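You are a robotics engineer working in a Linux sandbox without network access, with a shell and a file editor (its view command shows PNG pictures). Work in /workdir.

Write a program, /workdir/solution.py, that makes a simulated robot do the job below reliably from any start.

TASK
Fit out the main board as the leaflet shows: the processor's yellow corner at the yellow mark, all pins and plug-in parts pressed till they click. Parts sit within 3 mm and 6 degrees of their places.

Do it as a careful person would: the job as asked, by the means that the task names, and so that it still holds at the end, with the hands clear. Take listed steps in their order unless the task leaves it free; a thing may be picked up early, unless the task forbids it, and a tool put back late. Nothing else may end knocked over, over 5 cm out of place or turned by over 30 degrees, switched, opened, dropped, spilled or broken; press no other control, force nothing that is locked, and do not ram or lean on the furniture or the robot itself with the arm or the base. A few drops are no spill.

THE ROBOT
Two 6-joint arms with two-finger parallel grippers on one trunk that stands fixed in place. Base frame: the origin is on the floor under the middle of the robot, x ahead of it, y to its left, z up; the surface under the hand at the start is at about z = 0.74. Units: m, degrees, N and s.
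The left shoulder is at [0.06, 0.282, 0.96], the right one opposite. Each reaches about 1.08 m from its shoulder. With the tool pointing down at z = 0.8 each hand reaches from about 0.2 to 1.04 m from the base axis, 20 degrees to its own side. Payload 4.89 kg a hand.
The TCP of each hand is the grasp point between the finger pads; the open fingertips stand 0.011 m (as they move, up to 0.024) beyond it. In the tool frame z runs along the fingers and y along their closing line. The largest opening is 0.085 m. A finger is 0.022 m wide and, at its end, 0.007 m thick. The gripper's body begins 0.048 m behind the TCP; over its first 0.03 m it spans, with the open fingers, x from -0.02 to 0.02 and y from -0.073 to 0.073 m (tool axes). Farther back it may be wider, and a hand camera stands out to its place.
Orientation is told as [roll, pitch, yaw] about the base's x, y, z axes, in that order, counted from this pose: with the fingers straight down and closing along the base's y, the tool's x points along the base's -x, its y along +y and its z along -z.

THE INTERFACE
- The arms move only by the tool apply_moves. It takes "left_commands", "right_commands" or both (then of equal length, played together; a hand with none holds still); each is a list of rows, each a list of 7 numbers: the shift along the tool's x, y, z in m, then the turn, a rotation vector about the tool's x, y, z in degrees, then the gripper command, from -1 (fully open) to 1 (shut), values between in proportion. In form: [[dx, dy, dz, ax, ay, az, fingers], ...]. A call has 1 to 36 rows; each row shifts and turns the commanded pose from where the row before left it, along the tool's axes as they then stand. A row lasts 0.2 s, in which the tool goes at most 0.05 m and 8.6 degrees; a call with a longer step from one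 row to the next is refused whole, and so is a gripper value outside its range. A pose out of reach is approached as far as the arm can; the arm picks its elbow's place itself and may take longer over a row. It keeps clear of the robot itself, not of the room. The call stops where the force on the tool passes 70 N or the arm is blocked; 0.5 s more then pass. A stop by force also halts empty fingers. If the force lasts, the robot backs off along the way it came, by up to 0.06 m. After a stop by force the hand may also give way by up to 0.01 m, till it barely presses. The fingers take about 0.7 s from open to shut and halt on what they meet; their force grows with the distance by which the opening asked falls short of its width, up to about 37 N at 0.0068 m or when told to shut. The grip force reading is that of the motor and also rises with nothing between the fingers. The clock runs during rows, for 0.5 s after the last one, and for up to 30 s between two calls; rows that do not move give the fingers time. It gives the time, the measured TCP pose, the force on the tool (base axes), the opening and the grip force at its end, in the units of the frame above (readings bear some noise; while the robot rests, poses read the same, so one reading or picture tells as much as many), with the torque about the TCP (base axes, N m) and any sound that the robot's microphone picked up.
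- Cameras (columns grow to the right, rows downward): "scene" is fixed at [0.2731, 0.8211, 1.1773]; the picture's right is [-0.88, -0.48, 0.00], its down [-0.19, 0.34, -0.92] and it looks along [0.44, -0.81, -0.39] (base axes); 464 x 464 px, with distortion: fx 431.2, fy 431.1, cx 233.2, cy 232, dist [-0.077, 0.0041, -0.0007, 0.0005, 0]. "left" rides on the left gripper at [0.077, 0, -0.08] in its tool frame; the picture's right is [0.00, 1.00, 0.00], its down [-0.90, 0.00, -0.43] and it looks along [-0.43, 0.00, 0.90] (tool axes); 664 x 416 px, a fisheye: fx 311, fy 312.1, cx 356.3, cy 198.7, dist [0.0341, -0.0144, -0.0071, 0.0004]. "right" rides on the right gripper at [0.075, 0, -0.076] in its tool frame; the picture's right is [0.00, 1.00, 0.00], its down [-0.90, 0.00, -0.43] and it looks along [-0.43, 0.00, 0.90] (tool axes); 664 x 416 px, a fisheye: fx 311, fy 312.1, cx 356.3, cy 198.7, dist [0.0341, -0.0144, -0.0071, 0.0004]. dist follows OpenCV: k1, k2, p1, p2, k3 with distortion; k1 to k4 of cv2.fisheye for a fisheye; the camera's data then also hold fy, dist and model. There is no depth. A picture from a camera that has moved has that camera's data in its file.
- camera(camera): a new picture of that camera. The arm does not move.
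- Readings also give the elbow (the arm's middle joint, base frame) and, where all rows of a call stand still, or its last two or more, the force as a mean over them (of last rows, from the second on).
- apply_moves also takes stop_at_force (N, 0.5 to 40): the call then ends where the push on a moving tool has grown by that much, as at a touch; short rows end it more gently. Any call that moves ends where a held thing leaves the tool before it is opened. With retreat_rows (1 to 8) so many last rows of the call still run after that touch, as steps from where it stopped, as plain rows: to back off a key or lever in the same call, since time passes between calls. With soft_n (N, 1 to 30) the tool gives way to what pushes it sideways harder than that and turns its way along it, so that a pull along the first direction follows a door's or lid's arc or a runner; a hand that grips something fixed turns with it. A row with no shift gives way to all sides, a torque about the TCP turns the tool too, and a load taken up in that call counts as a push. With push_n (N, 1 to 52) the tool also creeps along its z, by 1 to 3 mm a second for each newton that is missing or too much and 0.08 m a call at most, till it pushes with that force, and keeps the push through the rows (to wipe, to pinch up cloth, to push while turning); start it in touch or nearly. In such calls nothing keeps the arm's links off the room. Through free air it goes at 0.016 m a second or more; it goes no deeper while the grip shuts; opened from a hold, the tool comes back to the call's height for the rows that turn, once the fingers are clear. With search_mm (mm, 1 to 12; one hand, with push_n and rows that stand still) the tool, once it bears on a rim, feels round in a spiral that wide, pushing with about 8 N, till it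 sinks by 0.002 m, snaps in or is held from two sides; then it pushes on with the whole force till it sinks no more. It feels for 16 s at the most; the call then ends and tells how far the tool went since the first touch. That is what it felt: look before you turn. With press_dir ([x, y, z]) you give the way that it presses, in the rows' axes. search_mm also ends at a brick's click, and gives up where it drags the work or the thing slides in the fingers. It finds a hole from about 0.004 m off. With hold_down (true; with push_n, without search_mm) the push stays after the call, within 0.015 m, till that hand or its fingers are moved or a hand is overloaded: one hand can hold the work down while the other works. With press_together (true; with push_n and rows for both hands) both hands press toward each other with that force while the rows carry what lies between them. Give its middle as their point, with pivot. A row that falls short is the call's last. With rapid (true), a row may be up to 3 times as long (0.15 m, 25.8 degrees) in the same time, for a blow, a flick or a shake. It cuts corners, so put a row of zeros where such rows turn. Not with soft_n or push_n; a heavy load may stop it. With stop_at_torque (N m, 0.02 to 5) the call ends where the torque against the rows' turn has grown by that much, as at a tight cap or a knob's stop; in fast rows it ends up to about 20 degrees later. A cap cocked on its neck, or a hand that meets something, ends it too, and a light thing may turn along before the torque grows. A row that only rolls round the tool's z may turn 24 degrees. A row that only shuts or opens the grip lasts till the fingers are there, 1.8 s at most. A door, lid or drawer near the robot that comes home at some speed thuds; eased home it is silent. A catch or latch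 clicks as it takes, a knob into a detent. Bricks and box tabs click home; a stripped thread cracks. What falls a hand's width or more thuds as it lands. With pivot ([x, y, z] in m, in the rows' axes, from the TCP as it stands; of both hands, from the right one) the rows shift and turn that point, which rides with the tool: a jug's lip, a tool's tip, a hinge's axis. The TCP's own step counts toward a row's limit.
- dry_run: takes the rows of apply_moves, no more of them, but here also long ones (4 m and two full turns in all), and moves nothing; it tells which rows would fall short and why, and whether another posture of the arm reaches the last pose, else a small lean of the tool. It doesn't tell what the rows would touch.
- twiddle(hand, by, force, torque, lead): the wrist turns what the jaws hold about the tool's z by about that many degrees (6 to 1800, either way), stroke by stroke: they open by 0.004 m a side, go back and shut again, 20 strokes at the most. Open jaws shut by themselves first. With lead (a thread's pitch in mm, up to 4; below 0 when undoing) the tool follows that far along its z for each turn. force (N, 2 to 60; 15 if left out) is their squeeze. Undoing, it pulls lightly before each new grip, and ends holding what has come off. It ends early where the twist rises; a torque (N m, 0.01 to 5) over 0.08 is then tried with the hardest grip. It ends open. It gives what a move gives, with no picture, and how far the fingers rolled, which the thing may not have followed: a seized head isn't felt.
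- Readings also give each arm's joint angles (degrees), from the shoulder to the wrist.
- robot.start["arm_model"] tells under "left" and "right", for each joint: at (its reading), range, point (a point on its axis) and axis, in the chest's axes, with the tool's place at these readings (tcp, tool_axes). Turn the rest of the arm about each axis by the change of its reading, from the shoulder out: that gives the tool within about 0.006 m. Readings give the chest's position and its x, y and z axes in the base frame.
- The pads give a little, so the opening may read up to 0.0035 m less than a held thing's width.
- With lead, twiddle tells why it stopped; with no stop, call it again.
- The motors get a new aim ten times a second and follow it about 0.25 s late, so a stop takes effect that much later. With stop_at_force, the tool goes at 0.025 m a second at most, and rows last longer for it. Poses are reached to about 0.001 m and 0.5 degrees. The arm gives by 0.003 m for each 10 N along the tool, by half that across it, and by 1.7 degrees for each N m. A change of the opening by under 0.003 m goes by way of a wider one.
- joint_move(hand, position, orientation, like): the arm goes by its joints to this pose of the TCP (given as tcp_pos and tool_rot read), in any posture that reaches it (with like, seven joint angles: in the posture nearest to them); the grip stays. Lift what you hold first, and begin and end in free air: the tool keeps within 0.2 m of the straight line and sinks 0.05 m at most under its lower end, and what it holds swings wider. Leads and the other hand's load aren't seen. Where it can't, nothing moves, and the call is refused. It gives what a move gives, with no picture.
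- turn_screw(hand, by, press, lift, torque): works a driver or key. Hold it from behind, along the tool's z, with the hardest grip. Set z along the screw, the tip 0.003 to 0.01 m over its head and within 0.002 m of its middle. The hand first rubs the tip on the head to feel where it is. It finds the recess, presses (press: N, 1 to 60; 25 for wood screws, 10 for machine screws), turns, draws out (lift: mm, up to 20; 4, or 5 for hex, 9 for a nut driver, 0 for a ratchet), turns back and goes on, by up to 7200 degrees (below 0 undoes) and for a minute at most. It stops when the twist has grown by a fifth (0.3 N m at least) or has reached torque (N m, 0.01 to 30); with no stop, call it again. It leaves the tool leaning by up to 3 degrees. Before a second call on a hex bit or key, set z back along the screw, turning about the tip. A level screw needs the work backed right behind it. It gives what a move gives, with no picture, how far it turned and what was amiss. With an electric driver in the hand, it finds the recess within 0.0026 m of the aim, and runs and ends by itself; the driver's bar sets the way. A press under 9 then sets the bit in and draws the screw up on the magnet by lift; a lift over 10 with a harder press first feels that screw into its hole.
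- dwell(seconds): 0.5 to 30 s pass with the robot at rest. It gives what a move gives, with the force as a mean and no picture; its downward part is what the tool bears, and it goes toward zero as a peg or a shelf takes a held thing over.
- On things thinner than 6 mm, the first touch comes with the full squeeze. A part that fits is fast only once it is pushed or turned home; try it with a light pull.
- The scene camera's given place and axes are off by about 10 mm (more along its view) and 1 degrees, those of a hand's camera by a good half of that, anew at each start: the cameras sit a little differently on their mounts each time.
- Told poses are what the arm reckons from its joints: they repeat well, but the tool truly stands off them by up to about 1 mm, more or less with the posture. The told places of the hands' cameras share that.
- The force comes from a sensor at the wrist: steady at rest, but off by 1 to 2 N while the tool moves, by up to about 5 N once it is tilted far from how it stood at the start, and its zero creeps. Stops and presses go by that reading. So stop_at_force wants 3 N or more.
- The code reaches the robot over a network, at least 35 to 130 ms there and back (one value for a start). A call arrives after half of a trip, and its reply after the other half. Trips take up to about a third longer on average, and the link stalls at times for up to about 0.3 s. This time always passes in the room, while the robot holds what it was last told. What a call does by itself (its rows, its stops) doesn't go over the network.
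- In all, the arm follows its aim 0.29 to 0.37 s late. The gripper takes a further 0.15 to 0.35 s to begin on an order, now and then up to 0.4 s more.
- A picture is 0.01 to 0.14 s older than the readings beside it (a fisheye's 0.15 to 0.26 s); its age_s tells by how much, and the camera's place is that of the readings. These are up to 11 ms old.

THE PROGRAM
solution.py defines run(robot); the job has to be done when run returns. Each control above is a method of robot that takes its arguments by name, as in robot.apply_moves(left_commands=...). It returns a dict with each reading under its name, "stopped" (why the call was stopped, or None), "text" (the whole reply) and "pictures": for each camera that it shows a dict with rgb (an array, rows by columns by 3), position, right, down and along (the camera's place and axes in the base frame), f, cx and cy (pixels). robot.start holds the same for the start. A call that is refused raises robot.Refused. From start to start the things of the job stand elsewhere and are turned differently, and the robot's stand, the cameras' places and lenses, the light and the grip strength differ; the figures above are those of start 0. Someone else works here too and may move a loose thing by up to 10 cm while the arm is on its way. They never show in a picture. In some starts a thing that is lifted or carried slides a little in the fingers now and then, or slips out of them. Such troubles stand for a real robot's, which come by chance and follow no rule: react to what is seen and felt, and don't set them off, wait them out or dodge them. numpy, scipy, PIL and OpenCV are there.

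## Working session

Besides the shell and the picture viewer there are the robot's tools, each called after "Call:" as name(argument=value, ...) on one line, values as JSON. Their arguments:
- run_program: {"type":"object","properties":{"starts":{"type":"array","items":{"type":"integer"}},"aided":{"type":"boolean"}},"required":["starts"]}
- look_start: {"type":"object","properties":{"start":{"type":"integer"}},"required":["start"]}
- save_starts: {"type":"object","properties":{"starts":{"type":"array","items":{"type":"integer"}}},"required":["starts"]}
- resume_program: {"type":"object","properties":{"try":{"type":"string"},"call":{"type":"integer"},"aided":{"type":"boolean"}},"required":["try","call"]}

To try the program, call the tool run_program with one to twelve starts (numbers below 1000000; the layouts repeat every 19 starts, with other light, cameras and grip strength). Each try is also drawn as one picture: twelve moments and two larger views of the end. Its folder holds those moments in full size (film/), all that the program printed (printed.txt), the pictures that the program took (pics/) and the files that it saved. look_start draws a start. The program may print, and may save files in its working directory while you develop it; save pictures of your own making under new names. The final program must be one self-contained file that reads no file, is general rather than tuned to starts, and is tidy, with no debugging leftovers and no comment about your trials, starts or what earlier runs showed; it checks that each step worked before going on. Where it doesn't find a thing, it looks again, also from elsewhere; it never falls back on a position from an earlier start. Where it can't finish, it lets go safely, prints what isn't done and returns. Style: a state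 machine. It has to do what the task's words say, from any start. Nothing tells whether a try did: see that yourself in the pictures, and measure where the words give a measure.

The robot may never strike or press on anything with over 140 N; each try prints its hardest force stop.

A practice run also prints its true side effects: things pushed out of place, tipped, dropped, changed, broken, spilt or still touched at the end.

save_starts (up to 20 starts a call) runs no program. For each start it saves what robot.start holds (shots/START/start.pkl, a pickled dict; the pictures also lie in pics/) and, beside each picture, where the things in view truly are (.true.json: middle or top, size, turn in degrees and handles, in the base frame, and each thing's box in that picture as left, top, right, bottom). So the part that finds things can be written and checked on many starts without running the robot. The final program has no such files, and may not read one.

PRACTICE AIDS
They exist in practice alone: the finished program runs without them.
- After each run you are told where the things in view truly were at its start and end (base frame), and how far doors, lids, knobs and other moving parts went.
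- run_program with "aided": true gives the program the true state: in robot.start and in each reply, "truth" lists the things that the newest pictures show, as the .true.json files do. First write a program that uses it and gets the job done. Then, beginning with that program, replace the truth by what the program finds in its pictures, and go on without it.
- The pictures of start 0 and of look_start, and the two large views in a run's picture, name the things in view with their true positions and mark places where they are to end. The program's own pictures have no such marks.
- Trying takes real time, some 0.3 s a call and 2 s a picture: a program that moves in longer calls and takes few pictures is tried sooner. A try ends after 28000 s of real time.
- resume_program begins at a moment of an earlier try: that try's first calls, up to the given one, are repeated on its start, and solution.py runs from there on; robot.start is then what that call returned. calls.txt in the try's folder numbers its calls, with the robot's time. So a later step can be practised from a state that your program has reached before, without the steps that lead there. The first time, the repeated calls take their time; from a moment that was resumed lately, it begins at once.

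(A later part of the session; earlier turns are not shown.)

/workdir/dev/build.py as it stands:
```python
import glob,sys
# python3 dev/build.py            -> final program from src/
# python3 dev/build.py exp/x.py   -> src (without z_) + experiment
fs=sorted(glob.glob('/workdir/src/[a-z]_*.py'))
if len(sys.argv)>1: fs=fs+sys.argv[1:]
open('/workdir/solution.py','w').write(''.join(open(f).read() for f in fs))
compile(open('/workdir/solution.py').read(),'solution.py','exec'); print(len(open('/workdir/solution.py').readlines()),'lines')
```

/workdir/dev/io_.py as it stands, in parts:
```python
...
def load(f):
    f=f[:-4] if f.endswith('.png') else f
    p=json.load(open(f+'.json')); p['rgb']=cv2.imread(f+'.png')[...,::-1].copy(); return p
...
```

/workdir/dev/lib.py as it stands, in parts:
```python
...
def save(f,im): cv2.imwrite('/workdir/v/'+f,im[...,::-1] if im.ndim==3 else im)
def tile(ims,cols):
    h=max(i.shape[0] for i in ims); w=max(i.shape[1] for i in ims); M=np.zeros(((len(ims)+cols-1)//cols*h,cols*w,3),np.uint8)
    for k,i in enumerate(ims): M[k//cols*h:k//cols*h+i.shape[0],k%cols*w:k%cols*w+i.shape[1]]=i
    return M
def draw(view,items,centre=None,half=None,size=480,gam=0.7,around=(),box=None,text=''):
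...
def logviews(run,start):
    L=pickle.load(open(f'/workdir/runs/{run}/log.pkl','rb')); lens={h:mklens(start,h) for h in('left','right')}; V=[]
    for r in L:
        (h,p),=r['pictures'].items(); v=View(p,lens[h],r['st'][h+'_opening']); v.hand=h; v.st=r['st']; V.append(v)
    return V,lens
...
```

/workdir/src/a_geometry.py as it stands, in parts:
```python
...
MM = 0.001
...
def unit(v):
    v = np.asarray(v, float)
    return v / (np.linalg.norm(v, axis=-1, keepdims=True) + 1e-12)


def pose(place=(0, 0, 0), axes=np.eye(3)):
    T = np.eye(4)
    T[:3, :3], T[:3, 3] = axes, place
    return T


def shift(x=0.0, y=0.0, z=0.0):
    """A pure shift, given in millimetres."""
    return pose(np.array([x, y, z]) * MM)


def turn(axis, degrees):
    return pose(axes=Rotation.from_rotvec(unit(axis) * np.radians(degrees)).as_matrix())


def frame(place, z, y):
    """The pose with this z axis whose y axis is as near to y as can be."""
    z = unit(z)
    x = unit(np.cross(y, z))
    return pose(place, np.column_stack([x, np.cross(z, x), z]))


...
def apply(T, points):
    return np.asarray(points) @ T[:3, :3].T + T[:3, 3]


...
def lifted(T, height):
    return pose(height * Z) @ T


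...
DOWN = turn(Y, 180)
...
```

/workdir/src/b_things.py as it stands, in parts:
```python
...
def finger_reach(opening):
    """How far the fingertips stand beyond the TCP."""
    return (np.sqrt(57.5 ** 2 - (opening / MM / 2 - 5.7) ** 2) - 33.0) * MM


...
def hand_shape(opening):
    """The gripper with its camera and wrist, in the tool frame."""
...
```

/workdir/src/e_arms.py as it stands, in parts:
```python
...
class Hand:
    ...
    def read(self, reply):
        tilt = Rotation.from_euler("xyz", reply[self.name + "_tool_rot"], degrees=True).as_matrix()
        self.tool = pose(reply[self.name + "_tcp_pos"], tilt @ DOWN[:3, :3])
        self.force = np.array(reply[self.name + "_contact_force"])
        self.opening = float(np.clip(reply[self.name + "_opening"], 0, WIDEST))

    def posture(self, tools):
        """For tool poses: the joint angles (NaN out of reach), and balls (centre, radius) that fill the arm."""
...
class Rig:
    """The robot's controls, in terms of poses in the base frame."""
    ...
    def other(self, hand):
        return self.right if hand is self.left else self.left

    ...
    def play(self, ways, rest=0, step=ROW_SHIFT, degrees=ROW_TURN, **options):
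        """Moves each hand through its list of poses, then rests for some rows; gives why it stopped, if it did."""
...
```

View /workdir/v/o0.png

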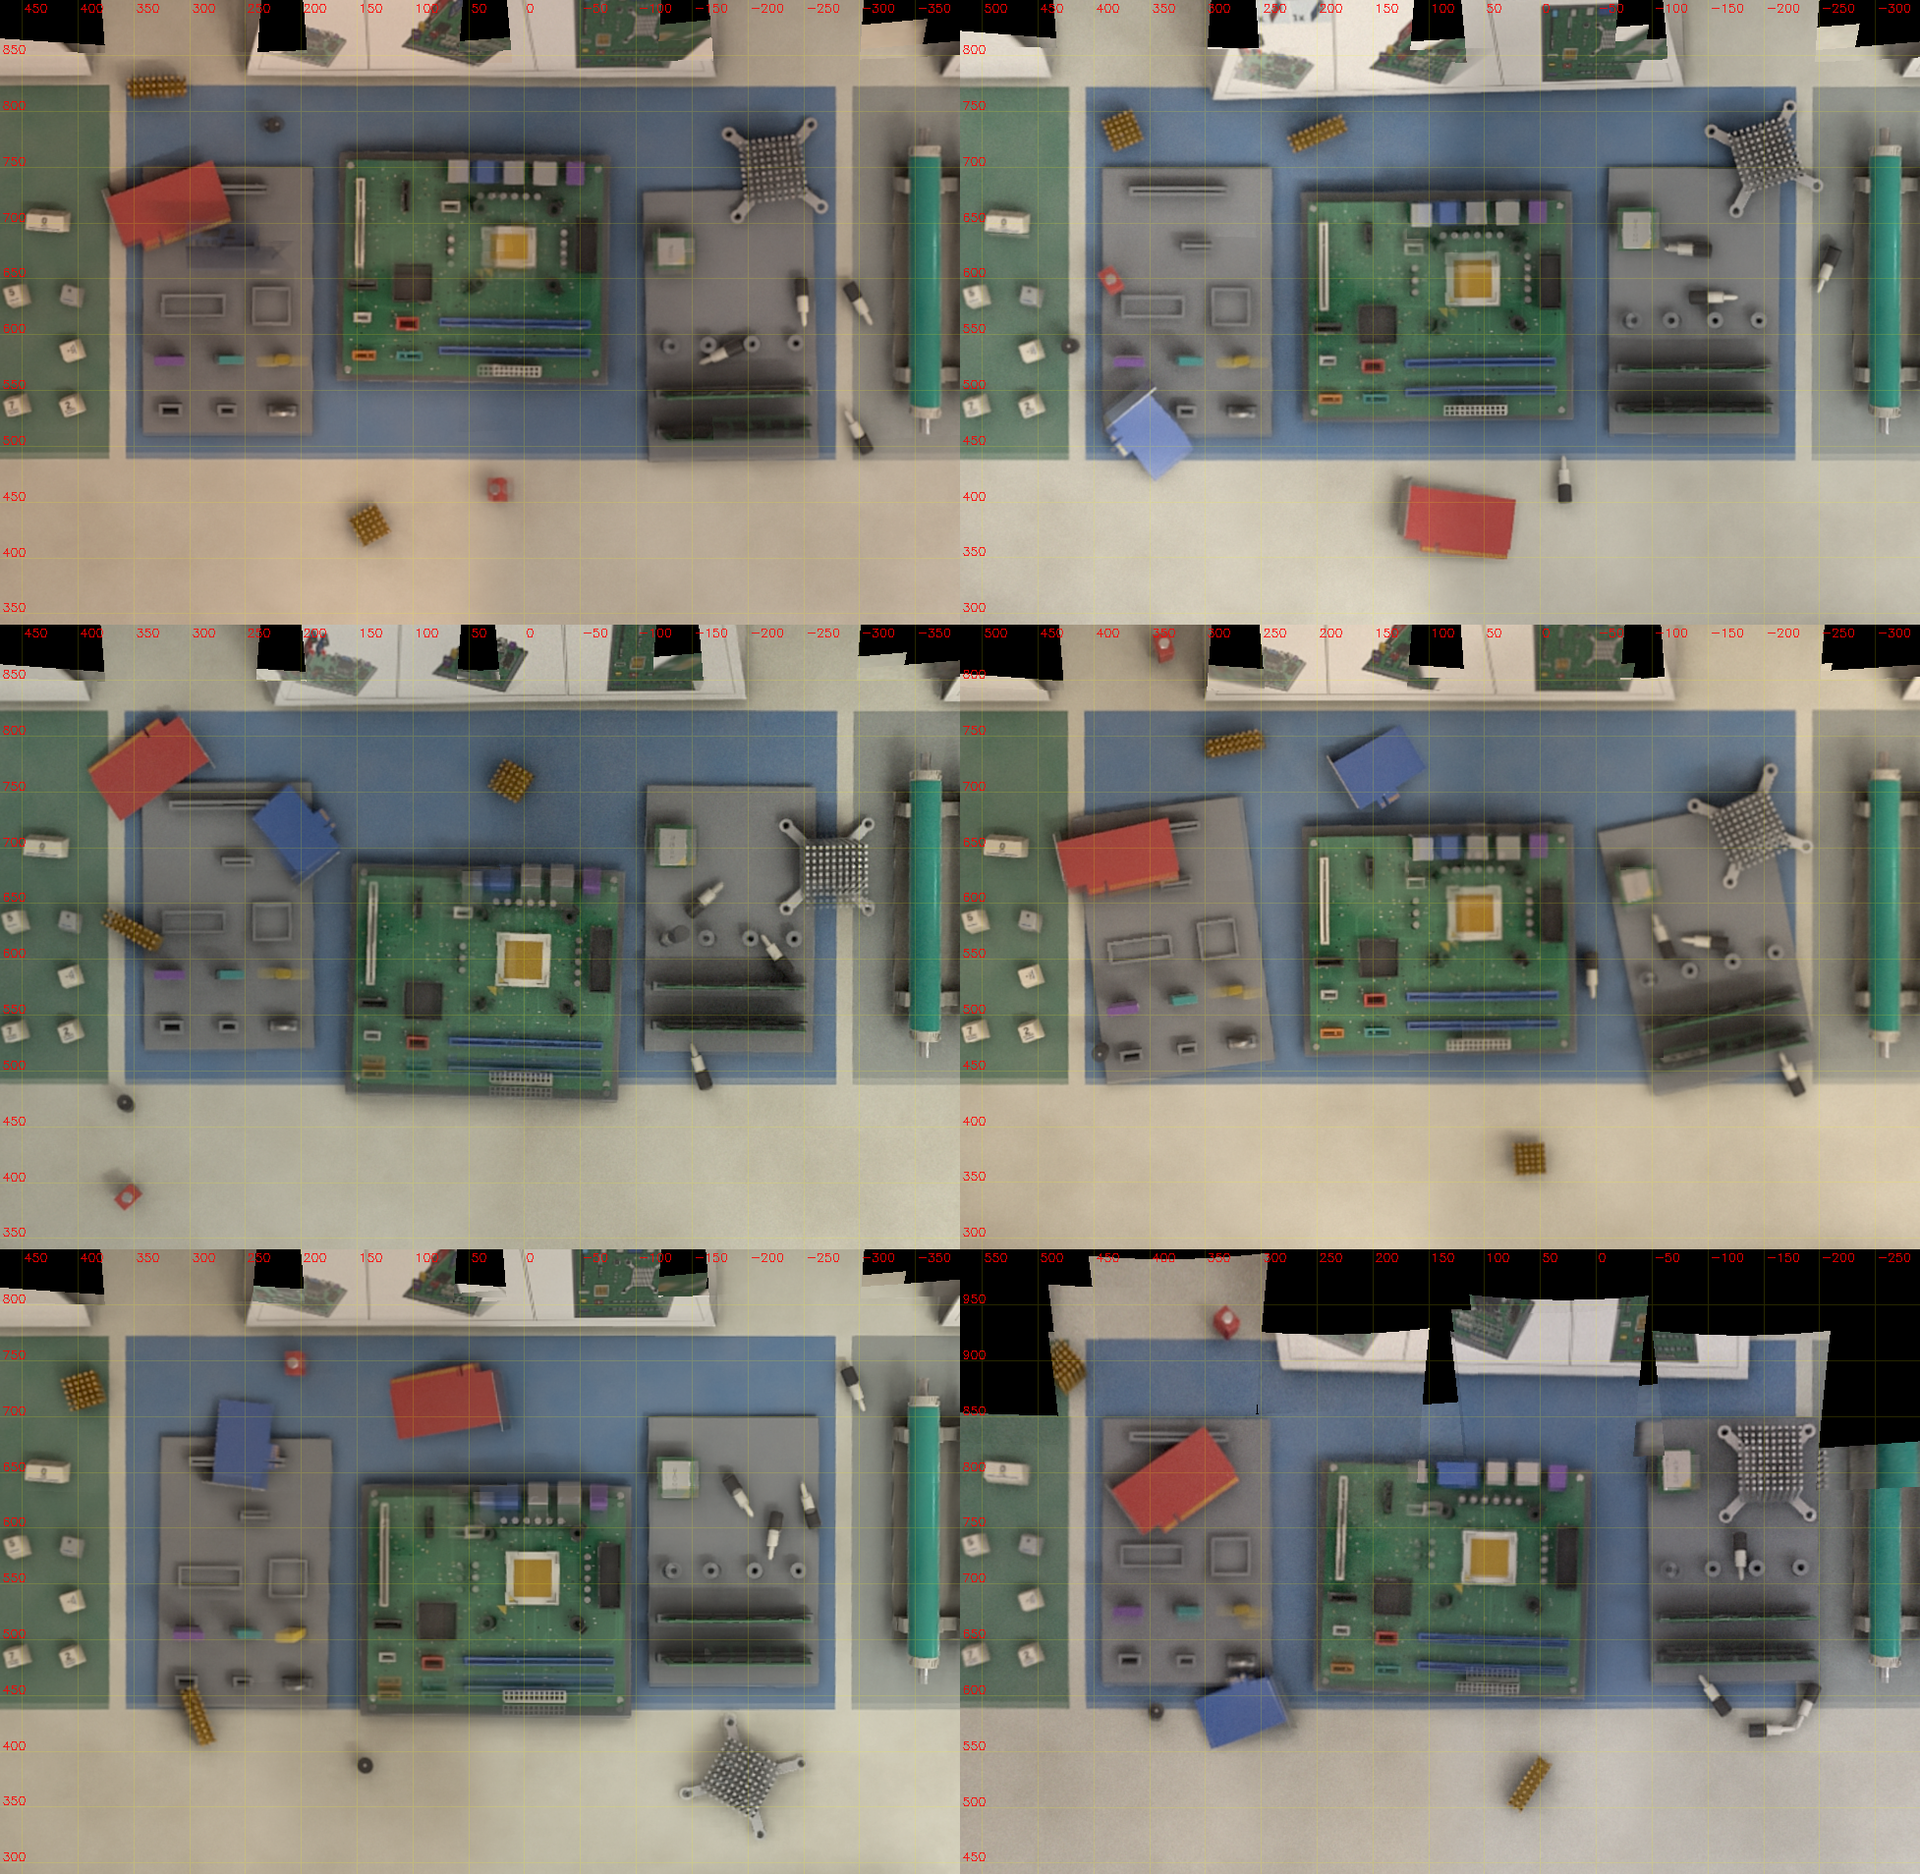

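```bash
cd /workdir; cat > exp/show.py <<'E'

import os,pickle,time
def run(robot):
    s=int(os.getcwd().split('start')[-1])%19; t0=time.time()
    M=pickle.load(open('/workdir/dev/mounts.pkl','rb'))
    rig=Rig(robot); log=[]; L,R=rig.left,rig.right
    for h in rig.hands: h.lens.mount=M[s,h.name][0]
    def shot(h,tag):
        r=robot.camera(camera=h.name); o=rig.other(h)
        log.append({'pictures':r['pictures'],'st':{h.name+'_opening':h.opening,'tag':tag,'other':(o.tool,o.opening)},'truth':r.get('truth')})
    def park(h): return pose((0.45,0.4*h.side,1.0),DOWN[:3,:3])
    # name, hand, x, y, closing heading, width, opening, tip z, drop place
    J={18:[('cpu',R,.675,-.131,91,38,56,.7555,(.42,-.15)),('cooler',R,.749,-.223,97,56,78,.764,(.42,-.28)),('memory',R,.514,-.187,1,4,24,.766,(.40,-.03)),
           ('square',L,.428,.139,119,28,50,.747,(.36,.16)),('switch',L,.459,.023,92,17,40,.753,(.36,.08)),('buzzer',L,.788,.223,90,14,36,.752,(.36,.22)),('narrow',L,.82,.33,3,14,36,.750,(.36,.30))],
       1:[('pin',R,.618,-.126,90,13,32,.776,(.42,-.15)),('disk',L,.586,.316,0,7,28,.773,(.42,.28)),('security',L,.587,.266,0,7,28,.763,(.42,.22)),('boot',L,.587,.216,0,8,28,.773,(.42,.16)),('cell',L,.541,.216,0,3,22,.7585,(.42,.10))],
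       4:[('sound',L,.380,.080,172,60,85,.7425,(.38,.1))],
       5:[('network',L,.496,.287,48,60,85,.7425,(.40,.2))]}[s]
    for name,h,x,y,hd,w,op,tz,drop in J:
        o=rig.other(h); rig.play({o:[park(o)]})
        hd=(hd-90+90)%180-90
        if abs(hd)>80: hd=-90*h.side*-1 if False else hd
        Rm=(turn(Z,hd)@DOWN)[:3,:3]; G=pose((x,y,tz+finger_reach(w*MM)),Rm)
        h.asked=op*MM; rig.play({h:[lifted(G,0.12)]},rest=2); shot(h,name+' pre')
        rig.play({h:[lifted(G,0.05)]},rest=2); shot(h,name+' pre')
        st=rig.play({h:[G]},rest=1,stop_at_force=8)
        h.asked=0; rig.play({h:[]},rest=7); shot(h,name+' grip'); w0=h.opening
        rig.play({h:[lifted(G,0.04)]},step=0.01); rig.play({h:[lifted(G,0.15)]},rest=2); shot(h,name+' up')
        print(name,st,'opening %.1f %.1f'%(w0*1e3,h.opening*1e3),h.force)
        sg=-h.side; P=np.array([0.45,0.0,1.02]); big=name in('cooler','memory','sound','network')
        zh=np.array([0,sg*np.sin(np.radians(50)),-np.cos(np.radians(50))]); zo=unit([0,-sg,-1.]); xo=unit([0,sg,-1.])
        O=frame((0,0,0),zo,np.cross(zo,xo)); O[:3,3]=P-apply(O,(0.04,0,0.11 if big else 0.06))
        H=frame(P-zh*0.03,zh,Y); j=h.posture(H)[0][5]
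        first=H@turn(Z,-j-140)
        a=H@turn(Z,-j); 
        rig.play({h:[pose((0.45,0.15*h.side,1.0),h.tool[:3,:3]),a,first]}); rig.play({o:[O@shift(z=-80),O]})
        for k in range(6):
            st=rig.play({h:[first@turn(Z,57*k)]},rest=2); shot(o,name+' show')
        shot(h,name+' held'); print('  ',st,'%.1f'%(h.opening*1e3))
        rig.play({o:[O@shift(z=-80),park(o)],h:[a]})
        rig.play({h:[pose((*drop,0.84),DOWN[:3,:3])]}); h.asked=0.085; rig.play({h:[]},rest=5); rig.play({h:[pose((*drop,0.95),DOWN[:3,:3])]})
    for h in rig.hands:
        o=rig.other(h); rig.play({o:[park(o)]})
        for y in (0.25,0.1):
            rig.play({h:[pose((0.45,y*h.side,0.9),(turn(Y,10)@DOWN)[:3,:3])]},rest=2); shot(h,'end')
    pickle.dump(log,open('log.pkl','wb')); print('real',time.time()-t0); print(set(re.findall(r'[^.\n]*(?:thud|click|hear|sound)[^.\n]*',re.sub(r'truth.*','',rig.heard))))
E
python3 dev/build.py exp/show.py
```

```text
762 lines
```

Call:
run_program(starts=[18,1,4,5], aided=true)

```text
start 18: the program ran to its end; ended at 365 s after 221 calls; force stops 0; side effects: none; picture: runs/009_start18/film.png
truly, at the start (base frame, m): main board middle [0.659, 0.047, 0.759], turned -91.0 degrees; processor middle [0.675, -0.131, 0.759], turned 1.0 degrees; finned cooler middle [0.749, -0.223, 0.761], turned 7.0 degrees; push pin middle [0.583, -0.176, 0.751], turned 24.0 degrees; push pin middle [0.629, -0.248, 0.751], turned 94.0 degrees; push pin middle [0.513, -0.297, 0.746], turned -61.0 degrees; push pin middle [0.627, -0.3, 0.746], turned 120.0 degrees; memory card middle [0.514, -0.187, 0.761], turned -89.0 degrees; memory card middle [0.549, -0.186, 0.761], turned -89.0 degrees; sound card middle [0.716, 0.321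, 0.749], turned 109.0 degrees; network card middle [0.672, 0.267, 0.778], turned 180.0 degrees; square heat sink middle [0.428, 0.139, 0.75], turned -61.0 degrees; narrow heat sink middle [0.82, 0.33, 0.751], turned -177.0 degrees; disk module middle [0.578, 0.318, 0.766], turned -90.0 degrees; security module middle [0.578, 0.268, 0.76], turned -90.0 degrees; boot stick middle [0.578, 0.218, 0.766], turned -90.0 degrees
truly, at the end (base frame, m): main board middle [0.659, 0.047, 0.759], turned -91.0 degrees; processor middle [0.421, -0.148, 0.742], turned 0.0 degrees; finned cooler middle [0.44, -0.277, 0.757], turned 1.0 degrees; push pin middle [0.582, -0.177, 0.751], turned 24.0 degrees; push pin middle [0.629, -0.25, 0.751], turned 94.0 degrees; push pin middle [0.513, -0.297, 0.746], turned -61.0 degrees; push pin middle [0.627, -0.3, 0.746], turned 120.0 degrees; memory card middle [0.399, -0.014, 0.742], turned 7.0 degrees; memory card middle [0.549, -0.186, 0.761], turned -89.0 degrees; sound card middle [0.716, 0.321, 0.749], turned 109.0 degrees; network card middle [0.672, 0.267, 0.778], turned 180.0 degrees; square heat sink middle [0.354, 0.165, 0.75], turned -92.0 degrees; narrow heat sink middle [0.362, 0.3, 0.751], turned -90.0 degrees; disk module middle [0.578, 0.318, 0.766], turned -90.0 degrees; security module middle [0.578, 0.268, 0.76], turned -90.0 degrees; boot stick middle [0.578, 0.218, 0.766], turned -90.0 degrees
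cpu None opening 37.6 37.6 [-0.1  0.  -0.7]
   None 37.6
cooler None opening 50.2 50.2 [-0.1 -0.2 -1.3]
   None 50.2
memory None opening 3.6 3.6 [-0.1  0.1 -0.9]
   None 3.6
square None opening 28.1 28.1 [-0.1  0.   0.2]
   None 28.1
switch None opening 13.9 13.9 [0.1 0.4 0.4]
   None 13.9
buzzer None opening 13.5 13.5 [-0.7  0.1  0.8]
   None 13.5
narrow None opening 13.9 13.9 [-0.2 -0.1  0.5]
   None 13.9
real 598.0261797904968
set()

start 1: the program ran to its end; ended at 271 s after 160 calls; force stops 0; side effects: none; picture: runs/009_start1/film.png
truly, at the start (base frame, m): main board middle [0.579, 0.036, 0.759], turned -92.0 degrees; processor middle [0.703, -0.132, 0.759], turned 0.0 degrees; finned cooler middle [0.683, -0.272, 0.761], turned 0.0 degrees; push pin middle [0.618, -0.126, 0.766], turned 90.0 degrees; push pin middle [0.504, -0.155, 0.747], turned -71.0 degrees; push pin middle [0.654, -0.161, 0.751], turned -138.0 degrees; push pin middle [0.604, -0.224, 0.751], turned -53.0 degrees; memory card middle [0.54, -0.182, 0.761], turned -90.0 degrees; memory card middle [0.575, -0.183, 0.761], turned -90.0 degrees; sound card middle [0.771, 0.335, 0.742], turned -56.0 degrees; network card middle [0.713, 0.204, 0.75], turned 148.0 degrees; square heat sink middle [0.759, 0.012, 0.75], turned -30.0 degrees; narrow heat sink middle [0.625, 0.349, 0.755], turned 152.0 degrees; disk module middle [0.586, 0.316, 0.766], turned -90.0 degrees; security module middle [0.587, 0.266, 0.76], turned -90.0 degrees; boot stick middle [0.587, 0.216, 0.766], turned -90.0 degrees
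truly, at the end (base frame, m): main board middle [0.579, 0.036, 0.759], turned -92.0 degrees; processor middle [0.703, -0.132, 0.759], turned 0.0 degrees; finned cooler middle [0.683, -0.272, 0.761], turned 0.0 degrees; push pin middle [0.395, -0.233, 0.747], turned 163.0 degrees; push pin middle [0.504, -0.155, 0.747], turned -71.0 degrees; push pin middle [0.652, -0.162, 0.752], turned -138.0 degrees; push pin middle [0.605, -0.225, 0.752], turned -53.0 degrees; memory card middle [0.54, -0.182, 0.761], turned -90.0 degrees; memory card middle [0.575, -0.183, 0.761], turned -90.0 degrees; sound card middle [0.771, 0.335, 0.742], turned -56.0 degrees; network card middle [0.713, 0.204, 0.75], turned 148.0 degrees; square heat sink middle [0.759, 0.012, 0.75], turned -30.0 degrees; narrow heat sink middle [0.625, 0.349, 0.755], turned 152.0 degrees; disk module middle [0.42, 0.265, 0.743], turned 0.0 degrees; security module middle [0.422, 0.222, 0.743], turned 0.0 degrees; boot stick middle [0.422, 0.142, 0.744], turned 5.0 degrees
pin None opening 12.8 12.8 [-0.4  0.1 -0.9]
   None 12.8
disk None opening 6.4 6.4 [-0.4  0.2 -0.1]
   None 6.4
security None opening 6.7 6.4 [-0.3 -0.5 -0.2]
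   None 6.4
boot None opening 8.0 8.0 [-0.1 -0.1 -0.4]
   None 8.0
cell None opening 3.2 3.2 [-0.1 -0.1 -0.5]
   None 3.2
real 460.01865696907043
set()

start 4: the program ran to its end; ended at 63 s after 40 calls; force stops 0; side effects: none; picture: runs/009_start4/film.png
truly, at the start (base frame, m): main board middle [0.576, 0.093, 0.759], turned -90.0 degrees; processor middle [0.647, -0.086, 0.759], turned 0.0 degrees; finned cooler middle [0.71, -0.199, 0.761], turned 107.0 degrees; push pin middle [0.421, -0.021, 0.746], turned -88.0 degrees; push pin middle [0.583, -0.155, 0.751], turned -180.0 degrees; push pin middle [0.627, -0.132, 0.751], turned -4.0 degrees; push pin middle [0.608, -0.256, 0.746], turned 67.0 degrees; memory card middle [0.485, -0.138, 0.761], turned -90.0 degrees; memory card middle [0.52, -0.138, 0.761], turned -90.0 degrees; sound card middle [0.385, 0.075, 0.741], turned 84.0 degrees; network card middle [0.463, 0.352, 0.75], turned 40.0 degrees; square heat sink middle [0.733, 0.374, 0.75], turned 112.0 degrees; narrow heat sink middle [0.73, 0.2, 0.751], turned 23.0 degrees; disk module middle [0.528, 0.368, 0.766], turned -90.0 degrees; security module middle [0.528, 0.318, 0.76], turned -90.0 degrees; boot stick middle [0.528, 0.268, 0.766], turned -90.0 degrees
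truly, at the end (base frame, m): main board middle [0.576, 0.093, 0.759], turned -90.0 degrees; processor middle [0.647, -0.086, 0.759], turned 0.0 degrees; finned cooler middle [0.71, -0.199, 0.761], turned 107.0 degrees; push pin middle [0.421, -0.021, 0.746], turned -88.0 degrees; push pin middle [0.583, -0.155, 0.751], turned -180.0 degrees; push pin middle [0.627, -0.132, 0.751], turned -4.0 degrees; push pin middle [0.608, -0.256, 0.746], turned 67.0 degrees; memory card middle [0.485, -0.138, 0.761], turned -90.0 degrees; memory card middle [0.52, -0.138, 0.761], turned -90.0 degrees; sound card middle [0.355, 0.138, 0.741], turned 38.0 degrees; network card middle [0.463, 0.352, 0.75], turned 40.0 degrees; square heat sink middle [0.733, 0.374, 0.75], turned 112.0 degrees; narrow heat sink middle [0.73, 0.2, 0.751], turned 23.0 degrees; disk module middle [0.528, 0.368, 0.766], turned -90.0 degrees; security module middle [0.528, 0.318, 0.76], turned -90.0 degrees; boot stick middle [0.528, 0.268, 0.766], turned -90.0 degrees
sound None opening 56.0 56.0 [ 0.1 -1.2 -1.7]
   None 56.0
real 103.33928155899048
{'heard: thudclock: 51'}

start 5: the program ran to its end; ended at 63 s after 40 calls; force stops 0; side effects: none; picture: runs/009_start5/film.png
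truly, at the start (base frame, m): main board middle [0.67, 0.09, 0.759], turned -90.0 degrees; processor middle [0.753, -0.081, 0.759], turned 0.0 degrees; finned cooler middle [0.753, -0.163, 0.762], turned -90.0 degrees; push pin middle [0.431, 0.02, 0.746], turned -60.0 degrees; push pin middle [0.683, -0.135, 0.751], turned 115.0 degrees; push pin middle [0.533, -0.163, 0.746], turned 40.0 degrees; push pin middle [0.504, -0.17, 0.746], turned -1.0 degrees; memory card middle [0.591, -0.134, 0.761], turned -90.0 degrees; memory card middle [0.626, -0.134, 0.761], turned -90.0 degrees; sound card middle [0.779, 0.394, 0.746], turned 15.0 degrees; network card middle [0.496, 0.287, 0.742], turned -42.0 degrees; square heat sink middle [0.833, 0.021, 0.75], turned -163.0 degrees; narrow heat sink middle [0.829, 0.154, 0.751], turned -61.0 degrees; disk module middle [0.666, 0.377, 0.766], turned -88.0 degrees; security module middle [0.668, 0.327, 0.76], turned -88.0 degrees; boot stick middle [0.67, 0.277, 0.766], turned -88.0 degrees
truly, at the end (base frame, m): main board middle [0.67, 0.09, 0.759], turned -90.0 degrees; processor middle [0.753, -0.081, 0.759], turned 0.0 degrees; finned cooler middle [0.753, -0.163, 0.762], turned -90.0 degrees; push pin middle [0.431, 0.02, 0.746], turned -60.0 degrees; push pin middle [0.683, -0.135, 0.751], turned 115.0 degrees; push pin middle [0.533, -0.163, 0.746], turned 40.0 degrees; push pin middle [0.504, -0.17, 0.746], turned -1.0 degrees; memory card middle [0.591, -0.134, 0.761], turned -90.0 degrees; memory card middle [0.626, -0.134, 0.761], turned -90.0 degrees; sound card middle [0.779, 0.394, 0.746], turned 15.0 degrees; network card middle [0.381, 0.215, 0.742], turned 21.0 degrees; square heat sink middle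 [0.833, 0.021, 0.75], turned -163.0 degrees; narrow heat sink middle [0.829, 0.154, 0.751], turned -61.0 degrees; disk module middle [0.666, 0.377, 0.766], turned -88.0 degrees; security module middle [0.668, 0.327, 0.76], turned -88.0 degrees; boot stick middle [0.67, 0.277, 0.766], turned -88.0 degrees
network None opening 55.9 55.9 [ 0.3 -0.1 -0.3]
   None 55.9
real 106.67165541648865
{'heard: thudclock: 51'}
```

```bash
cd /workdir; cat >> dev/lib.py <<'E'
def shown(s,run='009'):
    V,lens=logviews(f'{run}_start{s}',s); M=pickle.load(open('/workdir/dev/mounts.pkl','rb'))
    for h in lens: lens[h].mount=M[s,h][0]
    for v in V:
        v.tag=v.st['tag']; v.others=[(hand_shape(round(v.st['other'][1],4)),v.st['other'][0])]
    return V
E
cat > /tmp/t.py <<'E'
exec(open('/workdir/dev/lib.py').read())
def sheet(items,f):
    ims=[]
    for s,n,half in items:
        V=shown(s)
        for v in V:
            if v.tag==n+' show': ims.append(draw(v,[],apply(v.others[0][1],(0,0,0.025)),half,size=280,text=n))
        v=[v for v in V if v.tag==n+' up'][0]; ims.append(draw(v,[],apply(v.tool,(0,0,0.025)),half,size=280,text=n))
    save(f,tile(ims,7))
sheet([(1,'pin',.03),(1,'disk',.03),(1,'security',.025),(1,'boot',.03),(1,'cell',.02),(18,'switch',.022),(18,'buzzer',.022)],'m.png')
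sheet([(18,'cpu',.035),(18,'cooler',.06),(18,'memory',.075),(18,'square',.03),(18,'narrow',.035),(4,'sound',.065),(5,'network',.055)],'m2.png')
E
python3 /tmp/t.py
```

```text
(no output)
```

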